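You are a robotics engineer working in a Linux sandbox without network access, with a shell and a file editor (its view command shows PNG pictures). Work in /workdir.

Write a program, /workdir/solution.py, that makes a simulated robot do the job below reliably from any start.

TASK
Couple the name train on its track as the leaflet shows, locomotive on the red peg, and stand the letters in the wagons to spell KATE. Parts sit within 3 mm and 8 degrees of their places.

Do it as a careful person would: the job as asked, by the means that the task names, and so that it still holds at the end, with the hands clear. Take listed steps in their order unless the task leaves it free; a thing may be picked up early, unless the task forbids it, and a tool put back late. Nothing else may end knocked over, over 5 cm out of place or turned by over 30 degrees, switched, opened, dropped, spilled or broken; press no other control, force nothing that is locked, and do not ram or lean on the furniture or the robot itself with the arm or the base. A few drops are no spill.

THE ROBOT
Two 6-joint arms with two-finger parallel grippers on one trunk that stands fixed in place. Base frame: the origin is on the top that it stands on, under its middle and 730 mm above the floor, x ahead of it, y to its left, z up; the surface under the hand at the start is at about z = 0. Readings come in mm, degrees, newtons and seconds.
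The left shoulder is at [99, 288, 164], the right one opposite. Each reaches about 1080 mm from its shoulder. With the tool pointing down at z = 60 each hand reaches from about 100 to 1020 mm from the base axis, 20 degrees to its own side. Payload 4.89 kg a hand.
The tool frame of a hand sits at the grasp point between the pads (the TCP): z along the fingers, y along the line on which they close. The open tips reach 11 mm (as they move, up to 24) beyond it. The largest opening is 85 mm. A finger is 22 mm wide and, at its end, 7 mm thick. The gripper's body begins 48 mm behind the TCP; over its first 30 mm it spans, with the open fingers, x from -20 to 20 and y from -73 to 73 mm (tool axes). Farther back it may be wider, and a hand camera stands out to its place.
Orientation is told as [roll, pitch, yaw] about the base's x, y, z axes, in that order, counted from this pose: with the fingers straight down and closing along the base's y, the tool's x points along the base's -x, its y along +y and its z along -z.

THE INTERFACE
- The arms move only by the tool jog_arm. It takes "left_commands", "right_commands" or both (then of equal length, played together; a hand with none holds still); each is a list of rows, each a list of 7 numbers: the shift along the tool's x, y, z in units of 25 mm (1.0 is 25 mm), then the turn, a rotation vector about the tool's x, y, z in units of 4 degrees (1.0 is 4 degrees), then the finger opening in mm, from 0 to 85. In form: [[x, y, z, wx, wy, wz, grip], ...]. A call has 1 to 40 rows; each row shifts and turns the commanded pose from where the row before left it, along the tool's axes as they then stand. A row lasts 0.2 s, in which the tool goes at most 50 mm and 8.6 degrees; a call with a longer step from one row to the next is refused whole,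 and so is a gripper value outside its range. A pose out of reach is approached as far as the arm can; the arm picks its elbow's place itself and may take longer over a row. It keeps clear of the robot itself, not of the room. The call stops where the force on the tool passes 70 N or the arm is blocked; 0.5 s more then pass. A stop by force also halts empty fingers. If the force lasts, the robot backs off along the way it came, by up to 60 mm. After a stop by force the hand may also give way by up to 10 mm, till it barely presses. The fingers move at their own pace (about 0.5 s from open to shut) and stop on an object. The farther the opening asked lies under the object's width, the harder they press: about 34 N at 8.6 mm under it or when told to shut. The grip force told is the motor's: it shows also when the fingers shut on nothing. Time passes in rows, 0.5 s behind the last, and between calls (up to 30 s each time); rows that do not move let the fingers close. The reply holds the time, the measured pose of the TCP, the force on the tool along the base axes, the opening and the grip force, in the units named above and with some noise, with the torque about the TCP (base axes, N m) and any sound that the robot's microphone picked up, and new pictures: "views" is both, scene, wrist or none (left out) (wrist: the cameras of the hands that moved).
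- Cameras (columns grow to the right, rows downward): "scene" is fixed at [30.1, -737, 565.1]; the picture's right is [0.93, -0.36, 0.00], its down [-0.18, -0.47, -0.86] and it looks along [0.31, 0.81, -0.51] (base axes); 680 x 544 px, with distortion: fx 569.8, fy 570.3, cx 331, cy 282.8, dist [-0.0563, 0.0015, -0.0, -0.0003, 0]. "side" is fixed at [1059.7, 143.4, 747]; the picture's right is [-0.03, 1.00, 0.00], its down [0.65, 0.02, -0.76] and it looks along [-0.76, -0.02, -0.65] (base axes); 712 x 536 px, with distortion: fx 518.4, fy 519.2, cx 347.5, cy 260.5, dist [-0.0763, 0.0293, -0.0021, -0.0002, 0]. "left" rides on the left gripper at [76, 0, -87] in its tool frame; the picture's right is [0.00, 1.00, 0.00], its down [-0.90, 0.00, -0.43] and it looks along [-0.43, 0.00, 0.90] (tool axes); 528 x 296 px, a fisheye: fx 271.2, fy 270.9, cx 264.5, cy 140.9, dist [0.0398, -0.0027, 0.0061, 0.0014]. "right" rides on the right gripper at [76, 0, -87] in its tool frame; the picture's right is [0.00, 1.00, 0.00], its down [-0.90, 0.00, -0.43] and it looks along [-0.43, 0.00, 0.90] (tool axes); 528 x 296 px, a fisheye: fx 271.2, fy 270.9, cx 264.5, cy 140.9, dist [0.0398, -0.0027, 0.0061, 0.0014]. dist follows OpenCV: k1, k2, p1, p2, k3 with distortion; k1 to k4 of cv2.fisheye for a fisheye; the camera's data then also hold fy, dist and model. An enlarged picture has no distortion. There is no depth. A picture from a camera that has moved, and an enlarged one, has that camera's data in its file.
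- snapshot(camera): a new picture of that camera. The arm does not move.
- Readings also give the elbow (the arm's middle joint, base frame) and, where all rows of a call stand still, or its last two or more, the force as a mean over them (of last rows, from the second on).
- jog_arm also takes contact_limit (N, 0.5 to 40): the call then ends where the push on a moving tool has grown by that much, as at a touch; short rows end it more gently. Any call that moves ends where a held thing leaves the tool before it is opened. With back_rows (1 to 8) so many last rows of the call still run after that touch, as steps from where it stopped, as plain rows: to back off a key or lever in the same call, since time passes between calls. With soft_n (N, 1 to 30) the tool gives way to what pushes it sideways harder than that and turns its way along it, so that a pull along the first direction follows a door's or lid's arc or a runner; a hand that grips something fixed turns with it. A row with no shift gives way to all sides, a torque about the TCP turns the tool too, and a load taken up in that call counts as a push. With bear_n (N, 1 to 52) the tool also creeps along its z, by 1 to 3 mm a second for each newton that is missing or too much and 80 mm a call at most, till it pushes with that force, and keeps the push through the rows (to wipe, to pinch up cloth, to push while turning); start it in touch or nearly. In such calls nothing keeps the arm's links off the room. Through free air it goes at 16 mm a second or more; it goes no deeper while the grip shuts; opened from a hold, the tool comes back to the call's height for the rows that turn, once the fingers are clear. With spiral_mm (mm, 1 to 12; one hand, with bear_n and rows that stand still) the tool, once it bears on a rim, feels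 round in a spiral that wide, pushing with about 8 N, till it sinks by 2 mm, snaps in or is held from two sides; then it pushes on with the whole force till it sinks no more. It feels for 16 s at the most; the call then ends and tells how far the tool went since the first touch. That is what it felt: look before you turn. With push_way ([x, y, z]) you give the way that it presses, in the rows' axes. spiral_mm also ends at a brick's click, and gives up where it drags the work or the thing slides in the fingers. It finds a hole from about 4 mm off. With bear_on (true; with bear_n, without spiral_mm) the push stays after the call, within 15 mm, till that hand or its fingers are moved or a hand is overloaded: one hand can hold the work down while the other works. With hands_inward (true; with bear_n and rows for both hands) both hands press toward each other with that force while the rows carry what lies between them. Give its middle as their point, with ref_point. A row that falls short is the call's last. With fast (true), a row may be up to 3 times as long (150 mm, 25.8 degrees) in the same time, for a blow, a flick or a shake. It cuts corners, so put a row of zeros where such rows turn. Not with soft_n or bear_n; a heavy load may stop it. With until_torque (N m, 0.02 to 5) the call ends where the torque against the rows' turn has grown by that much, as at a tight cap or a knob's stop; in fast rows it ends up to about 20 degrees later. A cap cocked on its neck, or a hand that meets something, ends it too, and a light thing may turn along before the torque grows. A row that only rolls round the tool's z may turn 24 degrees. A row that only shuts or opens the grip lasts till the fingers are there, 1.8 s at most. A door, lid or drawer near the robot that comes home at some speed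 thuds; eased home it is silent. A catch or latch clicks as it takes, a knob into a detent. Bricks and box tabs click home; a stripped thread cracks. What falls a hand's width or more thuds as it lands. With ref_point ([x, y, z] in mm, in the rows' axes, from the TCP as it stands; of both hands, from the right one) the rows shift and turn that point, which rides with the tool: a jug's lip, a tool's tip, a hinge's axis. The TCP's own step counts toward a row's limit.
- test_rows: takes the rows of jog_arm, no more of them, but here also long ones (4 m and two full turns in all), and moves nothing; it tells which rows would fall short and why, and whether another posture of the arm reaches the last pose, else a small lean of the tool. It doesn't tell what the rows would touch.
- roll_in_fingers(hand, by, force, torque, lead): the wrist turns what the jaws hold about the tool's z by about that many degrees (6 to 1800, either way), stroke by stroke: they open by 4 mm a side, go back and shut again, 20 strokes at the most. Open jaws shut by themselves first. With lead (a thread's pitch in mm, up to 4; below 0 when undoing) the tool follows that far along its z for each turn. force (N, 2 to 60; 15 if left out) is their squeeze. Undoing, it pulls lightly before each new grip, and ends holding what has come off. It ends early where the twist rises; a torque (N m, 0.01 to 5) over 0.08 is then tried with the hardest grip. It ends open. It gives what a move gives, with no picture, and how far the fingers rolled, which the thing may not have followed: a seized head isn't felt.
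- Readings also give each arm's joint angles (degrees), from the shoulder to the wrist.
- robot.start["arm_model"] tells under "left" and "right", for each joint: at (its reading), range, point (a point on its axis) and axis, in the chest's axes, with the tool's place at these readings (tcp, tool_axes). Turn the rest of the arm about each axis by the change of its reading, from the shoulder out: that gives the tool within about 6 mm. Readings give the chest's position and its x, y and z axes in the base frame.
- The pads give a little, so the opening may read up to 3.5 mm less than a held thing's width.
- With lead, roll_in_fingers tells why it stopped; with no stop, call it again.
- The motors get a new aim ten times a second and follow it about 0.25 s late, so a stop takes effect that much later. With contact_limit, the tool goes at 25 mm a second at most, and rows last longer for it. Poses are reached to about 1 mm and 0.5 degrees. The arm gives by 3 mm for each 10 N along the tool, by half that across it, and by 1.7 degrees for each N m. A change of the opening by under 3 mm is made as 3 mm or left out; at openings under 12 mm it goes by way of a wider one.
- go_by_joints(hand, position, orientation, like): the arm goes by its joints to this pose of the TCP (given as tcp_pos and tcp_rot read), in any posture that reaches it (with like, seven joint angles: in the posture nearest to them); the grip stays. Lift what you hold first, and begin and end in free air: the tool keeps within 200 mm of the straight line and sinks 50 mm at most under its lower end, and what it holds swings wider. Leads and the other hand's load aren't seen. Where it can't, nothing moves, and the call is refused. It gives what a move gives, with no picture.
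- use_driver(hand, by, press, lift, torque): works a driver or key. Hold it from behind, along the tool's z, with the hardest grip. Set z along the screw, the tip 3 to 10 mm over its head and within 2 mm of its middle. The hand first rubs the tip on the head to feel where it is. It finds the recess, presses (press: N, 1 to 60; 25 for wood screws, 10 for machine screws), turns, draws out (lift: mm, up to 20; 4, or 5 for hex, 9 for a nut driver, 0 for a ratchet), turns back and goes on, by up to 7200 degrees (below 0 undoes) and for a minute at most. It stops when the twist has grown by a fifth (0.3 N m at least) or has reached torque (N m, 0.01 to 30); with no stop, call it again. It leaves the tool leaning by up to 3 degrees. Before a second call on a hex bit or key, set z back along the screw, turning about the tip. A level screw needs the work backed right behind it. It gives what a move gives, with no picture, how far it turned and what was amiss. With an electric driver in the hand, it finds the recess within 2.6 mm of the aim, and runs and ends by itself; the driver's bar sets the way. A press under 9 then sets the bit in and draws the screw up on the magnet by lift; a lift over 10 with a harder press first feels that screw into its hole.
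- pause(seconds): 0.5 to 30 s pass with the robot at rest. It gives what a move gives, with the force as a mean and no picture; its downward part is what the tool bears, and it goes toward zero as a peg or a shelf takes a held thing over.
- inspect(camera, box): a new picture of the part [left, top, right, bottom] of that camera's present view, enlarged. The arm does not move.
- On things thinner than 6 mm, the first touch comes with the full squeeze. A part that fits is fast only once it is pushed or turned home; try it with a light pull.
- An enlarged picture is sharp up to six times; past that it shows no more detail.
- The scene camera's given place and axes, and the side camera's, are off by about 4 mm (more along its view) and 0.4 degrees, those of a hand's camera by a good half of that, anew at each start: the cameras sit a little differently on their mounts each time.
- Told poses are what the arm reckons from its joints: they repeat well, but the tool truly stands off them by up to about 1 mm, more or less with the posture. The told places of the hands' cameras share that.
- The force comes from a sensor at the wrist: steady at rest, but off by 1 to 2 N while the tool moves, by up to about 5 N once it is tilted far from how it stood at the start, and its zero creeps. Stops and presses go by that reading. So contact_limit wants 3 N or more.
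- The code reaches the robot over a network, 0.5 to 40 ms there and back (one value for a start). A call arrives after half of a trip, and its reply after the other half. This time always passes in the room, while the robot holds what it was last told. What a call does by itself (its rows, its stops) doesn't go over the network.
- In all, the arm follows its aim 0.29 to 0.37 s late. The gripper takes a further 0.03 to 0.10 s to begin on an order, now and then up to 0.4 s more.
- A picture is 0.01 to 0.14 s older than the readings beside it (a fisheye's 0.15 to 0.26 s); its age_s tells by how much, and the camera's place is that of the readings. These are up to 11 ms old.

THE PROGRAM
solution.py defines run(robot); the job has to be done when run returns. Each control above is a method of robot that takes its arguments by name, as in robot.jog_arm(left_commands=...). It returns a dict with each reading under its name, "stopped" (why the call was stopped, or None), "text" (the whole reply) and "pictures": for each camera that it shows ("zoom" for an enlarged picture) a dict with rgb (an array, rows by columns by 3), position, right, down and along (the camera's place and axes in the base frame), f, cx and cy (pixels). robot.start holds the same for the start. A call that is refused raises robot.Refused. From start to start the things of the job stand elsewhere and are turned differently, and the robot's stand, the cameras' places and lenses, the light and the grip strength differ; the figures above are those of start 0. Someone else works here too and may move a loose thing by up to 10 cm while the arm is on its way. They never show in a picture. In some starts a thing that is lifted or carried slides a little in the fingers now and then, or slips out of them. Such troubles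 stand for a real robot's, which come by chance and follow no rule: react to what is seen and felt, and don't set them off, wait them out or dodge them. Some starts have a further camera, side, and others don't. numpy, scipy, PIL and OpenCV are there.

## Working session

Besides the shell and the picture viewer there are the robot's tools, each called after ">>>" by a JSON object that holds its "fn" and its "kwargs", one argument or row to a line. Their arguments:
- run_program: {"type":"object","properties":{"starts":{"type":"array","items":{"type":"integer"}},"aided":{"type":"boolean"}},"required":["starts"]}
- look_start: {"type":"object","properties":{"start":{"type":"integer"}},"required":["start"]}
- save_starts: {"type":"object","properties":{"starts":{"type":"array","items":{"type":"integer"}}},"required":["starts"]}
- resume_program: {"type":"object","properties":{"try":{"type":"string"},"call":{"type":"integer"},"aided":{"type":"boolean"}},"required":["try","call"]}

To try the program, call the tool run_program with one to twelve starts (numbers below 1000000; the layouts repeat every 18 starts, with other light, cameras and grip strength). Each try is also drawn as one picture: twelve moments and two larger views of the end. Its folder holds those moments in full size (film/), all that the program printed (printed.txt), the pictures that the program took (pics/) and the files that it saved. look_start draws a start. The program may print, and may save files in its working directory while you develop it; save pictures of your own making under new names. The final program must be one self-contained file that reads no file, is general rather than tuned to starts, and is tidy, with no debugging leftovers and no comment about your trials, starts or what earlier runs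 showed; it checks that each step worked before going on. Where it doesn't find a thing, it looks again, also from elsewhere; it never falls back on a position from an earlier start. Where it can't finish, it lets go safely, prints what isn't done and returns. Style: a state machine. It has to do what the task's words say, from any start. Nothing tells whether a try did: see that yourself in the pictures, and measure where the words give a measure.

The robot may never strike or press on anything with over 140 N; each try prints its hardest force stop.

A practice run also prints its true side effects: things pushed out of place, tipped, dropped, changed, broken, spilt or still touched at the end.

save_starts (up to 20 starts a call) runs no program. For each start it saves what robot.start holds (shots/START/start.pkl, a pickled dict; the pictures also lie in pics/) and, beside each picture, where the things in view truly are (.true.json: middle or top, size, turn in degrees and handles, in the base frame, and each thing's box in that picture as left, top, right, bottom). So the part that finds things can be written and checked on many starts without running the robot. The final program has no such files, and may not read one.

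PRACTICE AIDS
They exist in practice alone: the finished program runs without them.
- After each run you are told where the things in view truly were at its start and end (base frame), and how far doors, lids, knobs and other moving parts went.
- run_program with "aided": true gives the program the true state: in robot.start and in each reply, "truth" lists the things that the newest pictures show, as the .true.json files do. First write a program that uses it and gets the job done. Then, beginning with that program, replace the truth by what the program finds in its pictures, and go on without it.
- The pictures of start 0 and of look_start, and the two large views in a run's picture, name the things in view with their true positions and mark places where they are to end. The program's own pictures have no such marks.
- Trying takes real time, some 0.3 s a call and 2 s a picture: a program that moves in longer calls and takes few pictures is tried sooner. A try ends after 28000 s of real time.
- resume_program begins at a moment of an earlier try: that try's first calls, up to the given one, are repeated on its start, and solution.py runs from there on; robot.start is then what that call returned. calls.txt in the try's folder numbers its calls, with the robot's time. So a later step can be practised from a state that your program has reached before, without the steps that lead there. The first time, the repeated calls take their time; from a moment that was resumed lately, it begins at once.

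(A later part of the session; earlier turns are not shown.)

View /workdir/dev/a.png

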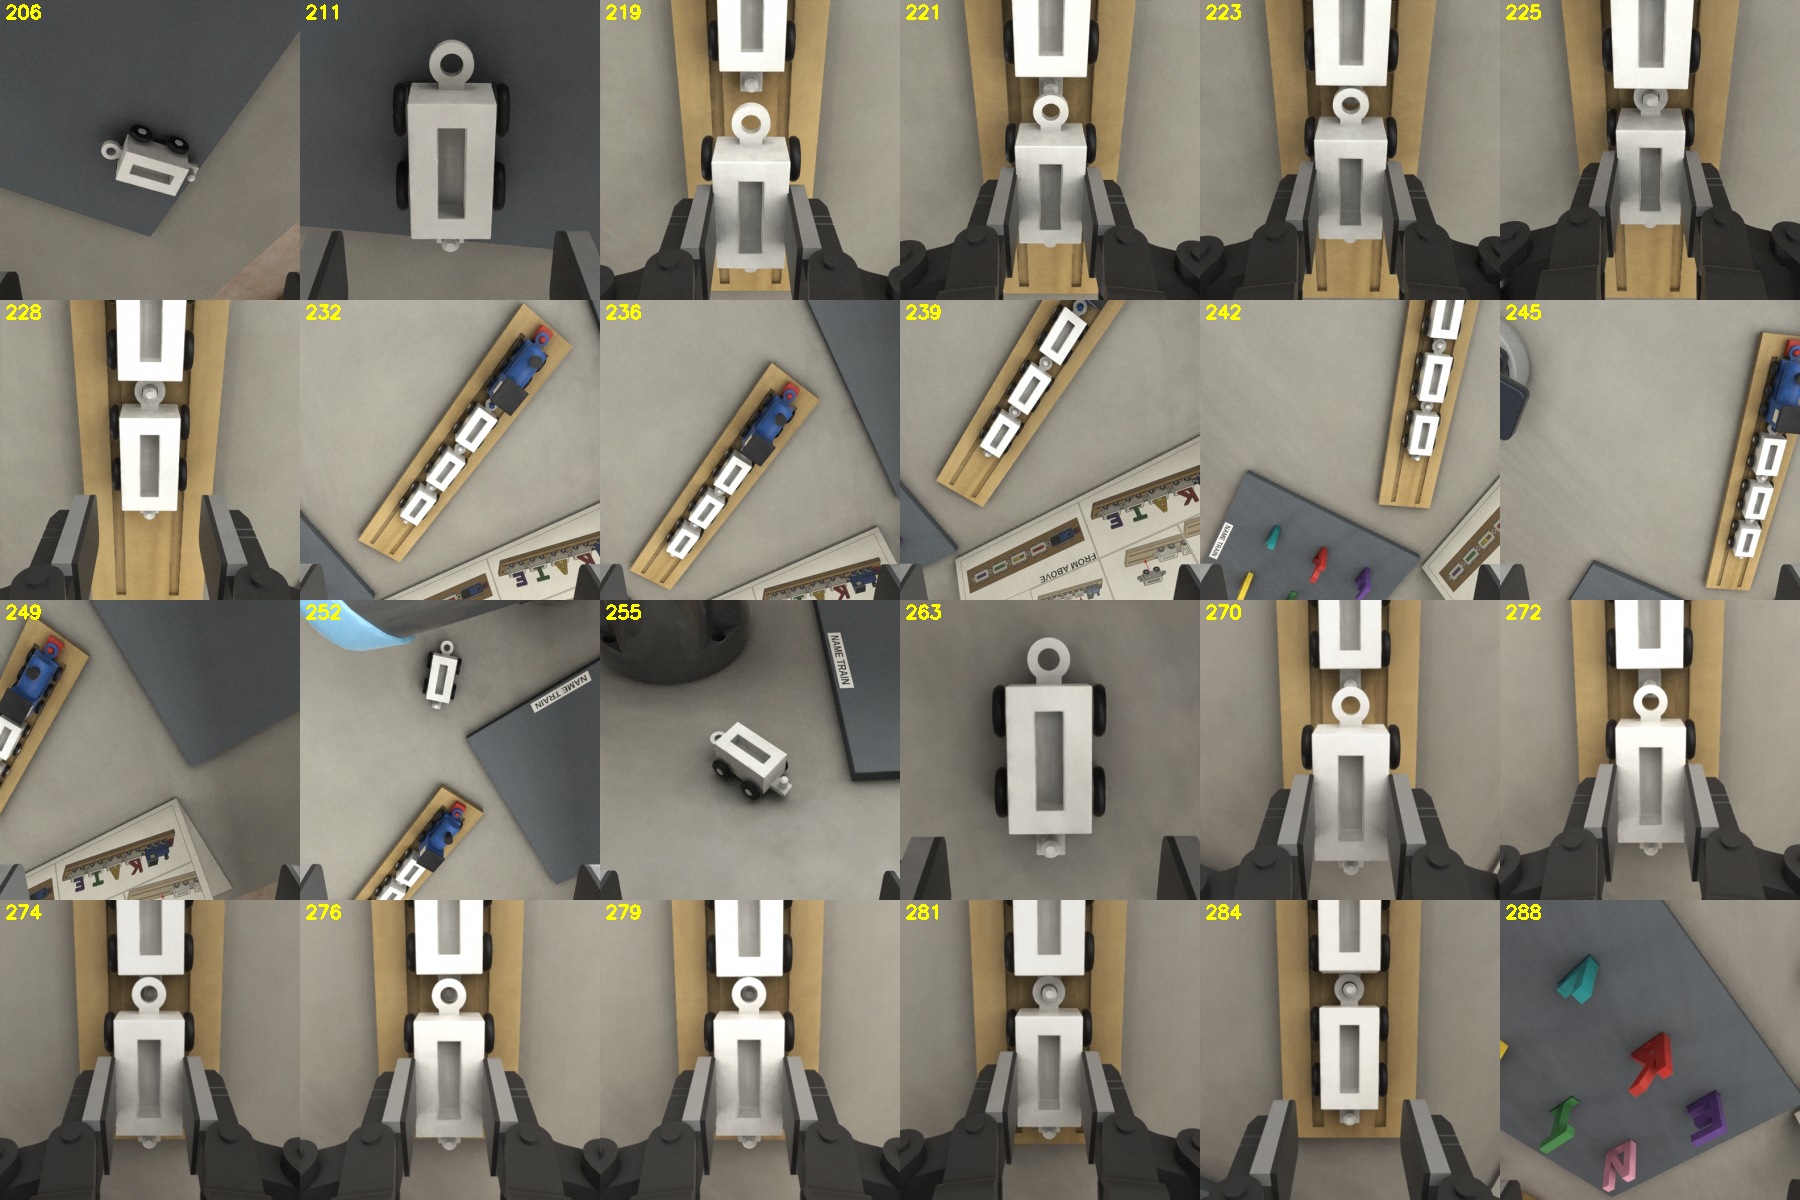

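```bash
cd /workdir && python3 - <<'E'
from PIL import Image
a, b = (Image.open(f'runs/023_start{n}/film.png').crop((0, 0, 1280, 600)) for n in (116, 117))
m = Image.new('RGB', (1280, 1200)); m.paste(a, (0, 0)); m.paste(b, (0, 600)); m.resize((1920, 1800), Image.LANCZOS).save('dev/b.png')
E
sed -n 76,100p runs/023_start116/calls.txt | tr '\n' ';'; echo; sed -n 157,190p runs/023_start117/calls.txt | tr '\n' ';'; echo; md5sum solution.py runs/024_start105/solution.py runs/023_start108/solution.py
```

```text
76 187.2 s test_rows;77 191.3 s jog_arm;78 191.3 s inspect;79 195.7 s test_rows;80 195.7 s test_rows;81 195.8 s test_rows;82 199.5 s jog_arm;83 199.5 s inspect;84 199.8 s test_rows;85 203.3 s jog_arm;86 204.3 s jog_arm;87 204.3 s inspect;88 208.7 s test_rows;89 211.4 s jog_arm;90 211.4 s inspect;91 217.1 s test_rows;92 219.9 s jog_arm;93 219.9 s inspect;94 224.4 s test_rows;95 224.4 s test_rows;96 224.5 s test_rows;97 228.2 s jog_arm;98 228.2 s inspect;99 230.3 s jog_arm;100 234.4 s jog_arm;
157 320.4 s jog_arm;158 321.7 s jog_arm;159 321.7 s inspect;160 325.4 s test_rows;161 329.9 s jog_arm;162 329.9 s test_rows;163 330.1 s test_rows;164 330.2 s test_rows;165 337.1 s jog_arm;166 337.1 s inspect;167 339.4 s jog_arm;168 343.5 s jog_arm;169 344.8 s jog_arm;170 346.6 s jog_arm;171 347.9 s jog_arm;172 349.2 s jog_arm;173 350.3 s jog_arm;174 353.4 s jog_arm;175 353.6 s test_rows;176 362.3 s jog_arm;177 365.4 s jog_arm;178 365.5 s test_rows;179 369.8 s jog_arm;180 369.8 s inspect;181 372.3 s test_rows;182 375.6 s jog_arm;183 375.6 s inspect;184 378.4 s test_rows;185 378.5 s test_rows;186 378.6 s test_rows;187 383.6 s jog_arm;188 383.6 s inspect;189 385.8 s jog_arm;190 389.9 s jog_arm;
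d2b27485a57b58c238a6d1e1c3d122ba  solution.py
d2b27485a57b58c238a6d1e1c3d122ba  runs/024_start105/solution.py
d2b27485a57b58c238a6d1e1c3d122ba  runs/023_start108/solution.py
```

View /workdir/dev/b.png

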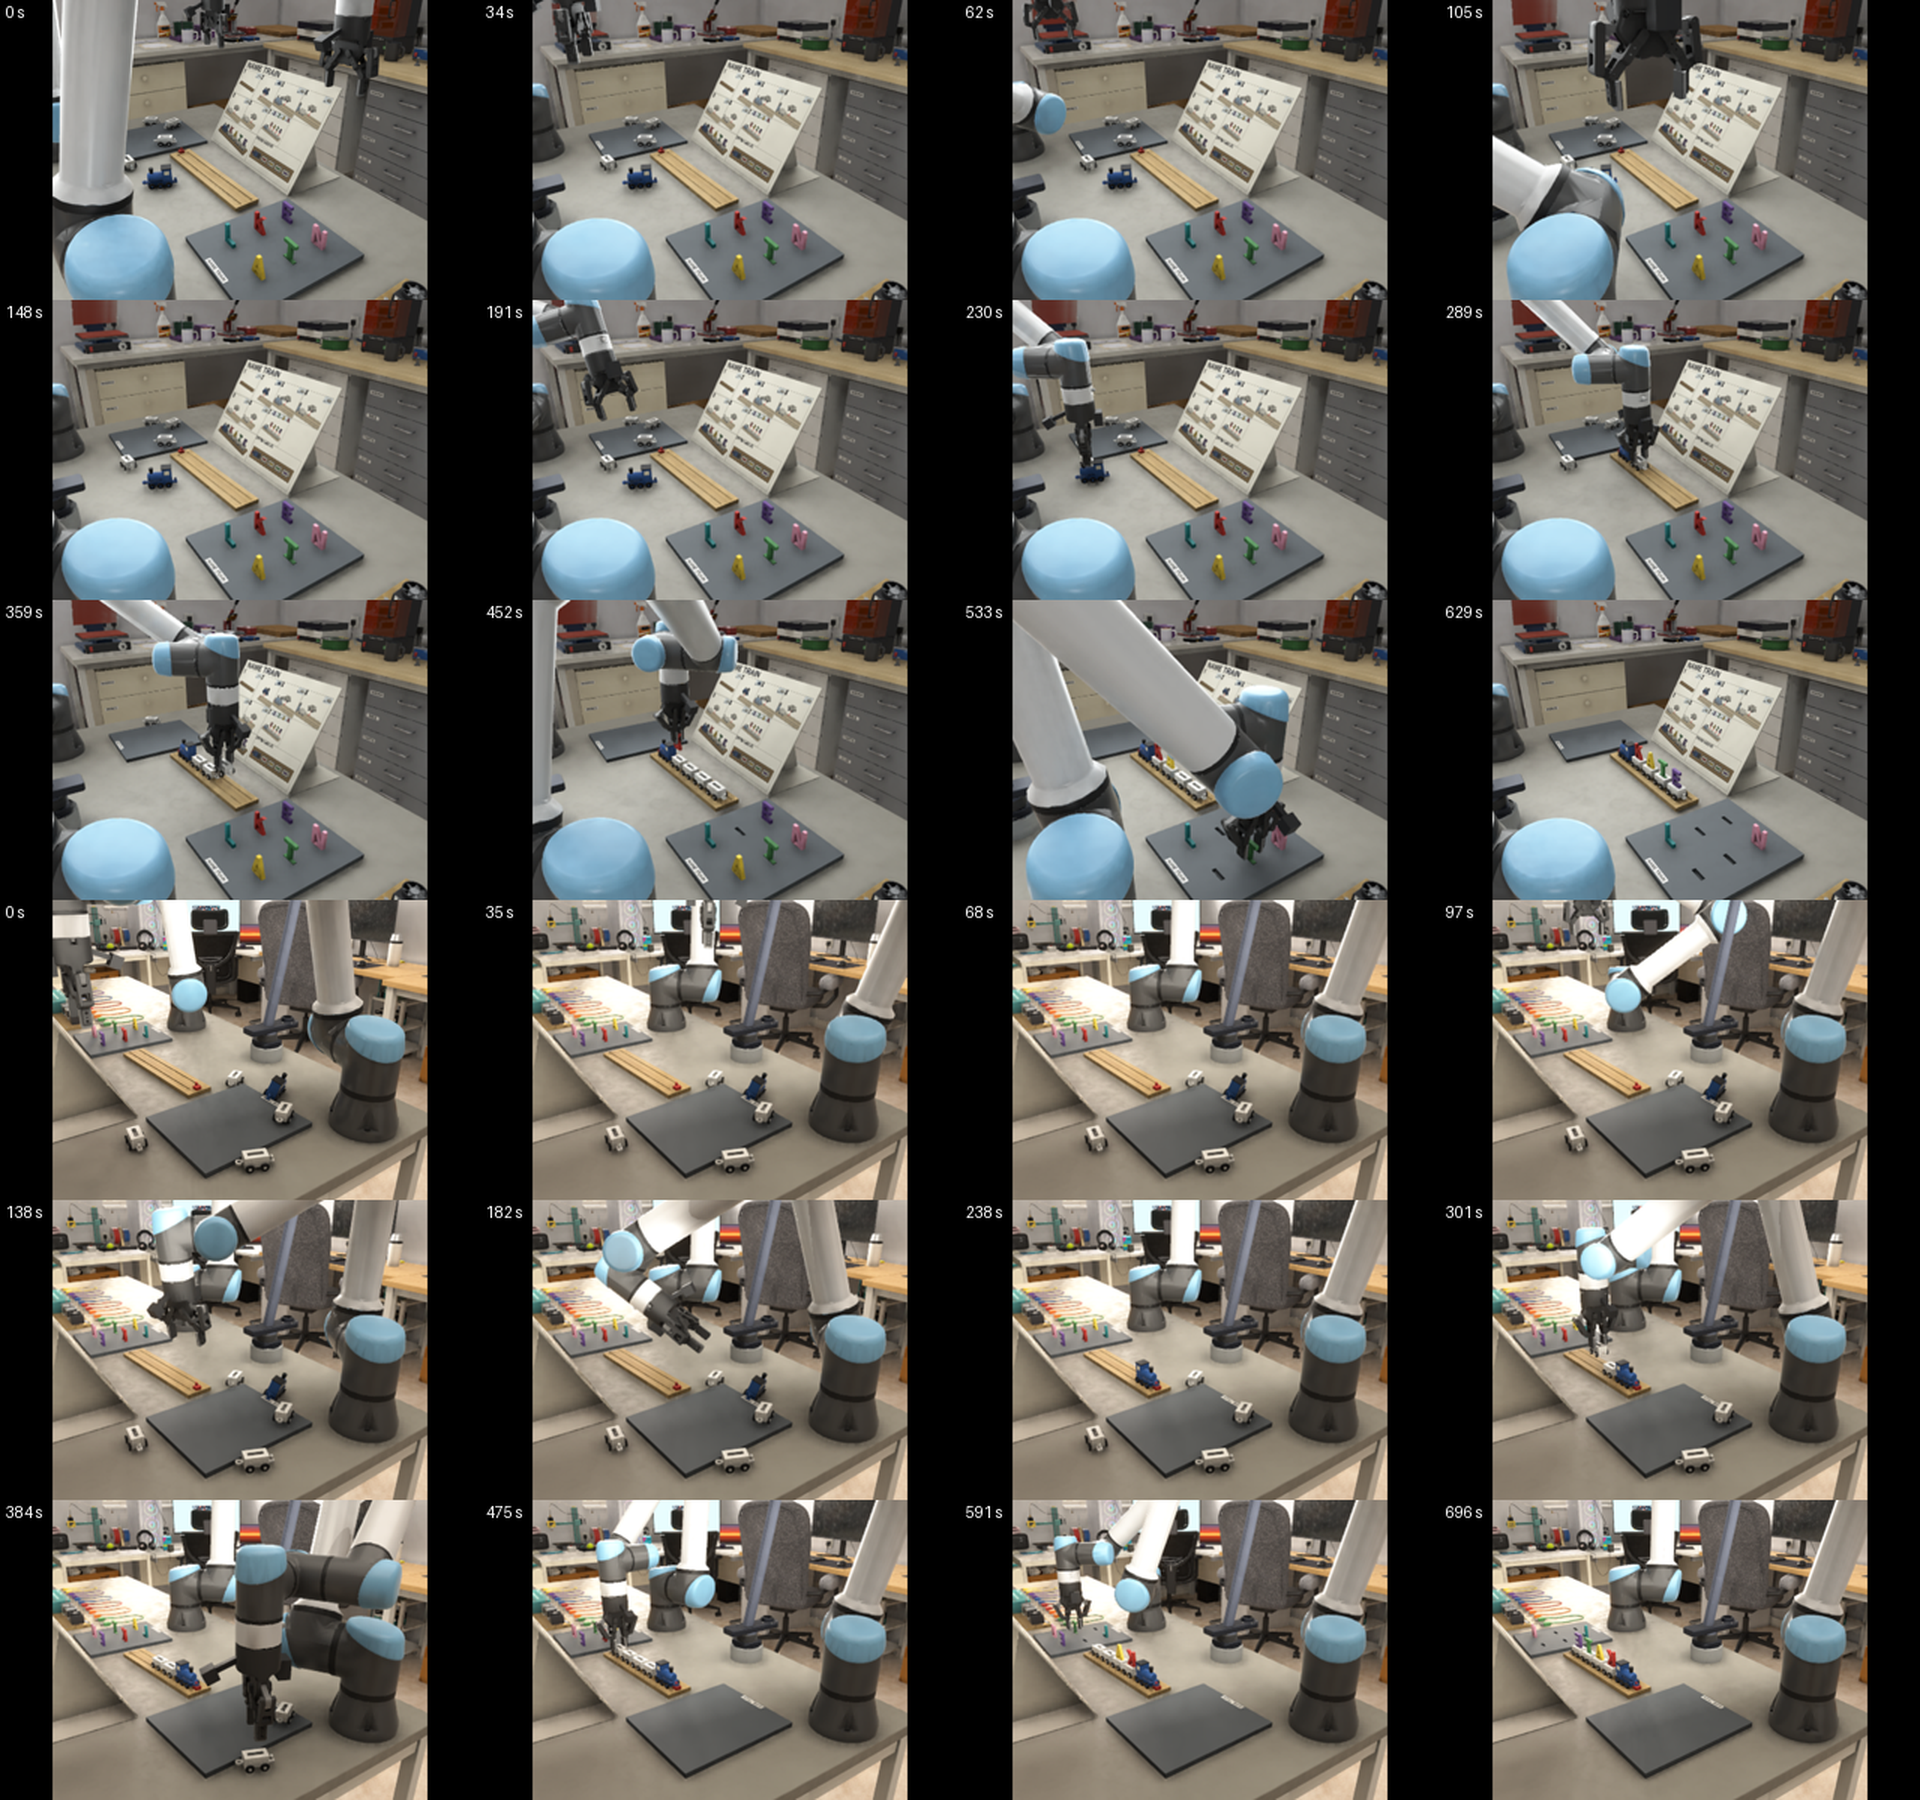

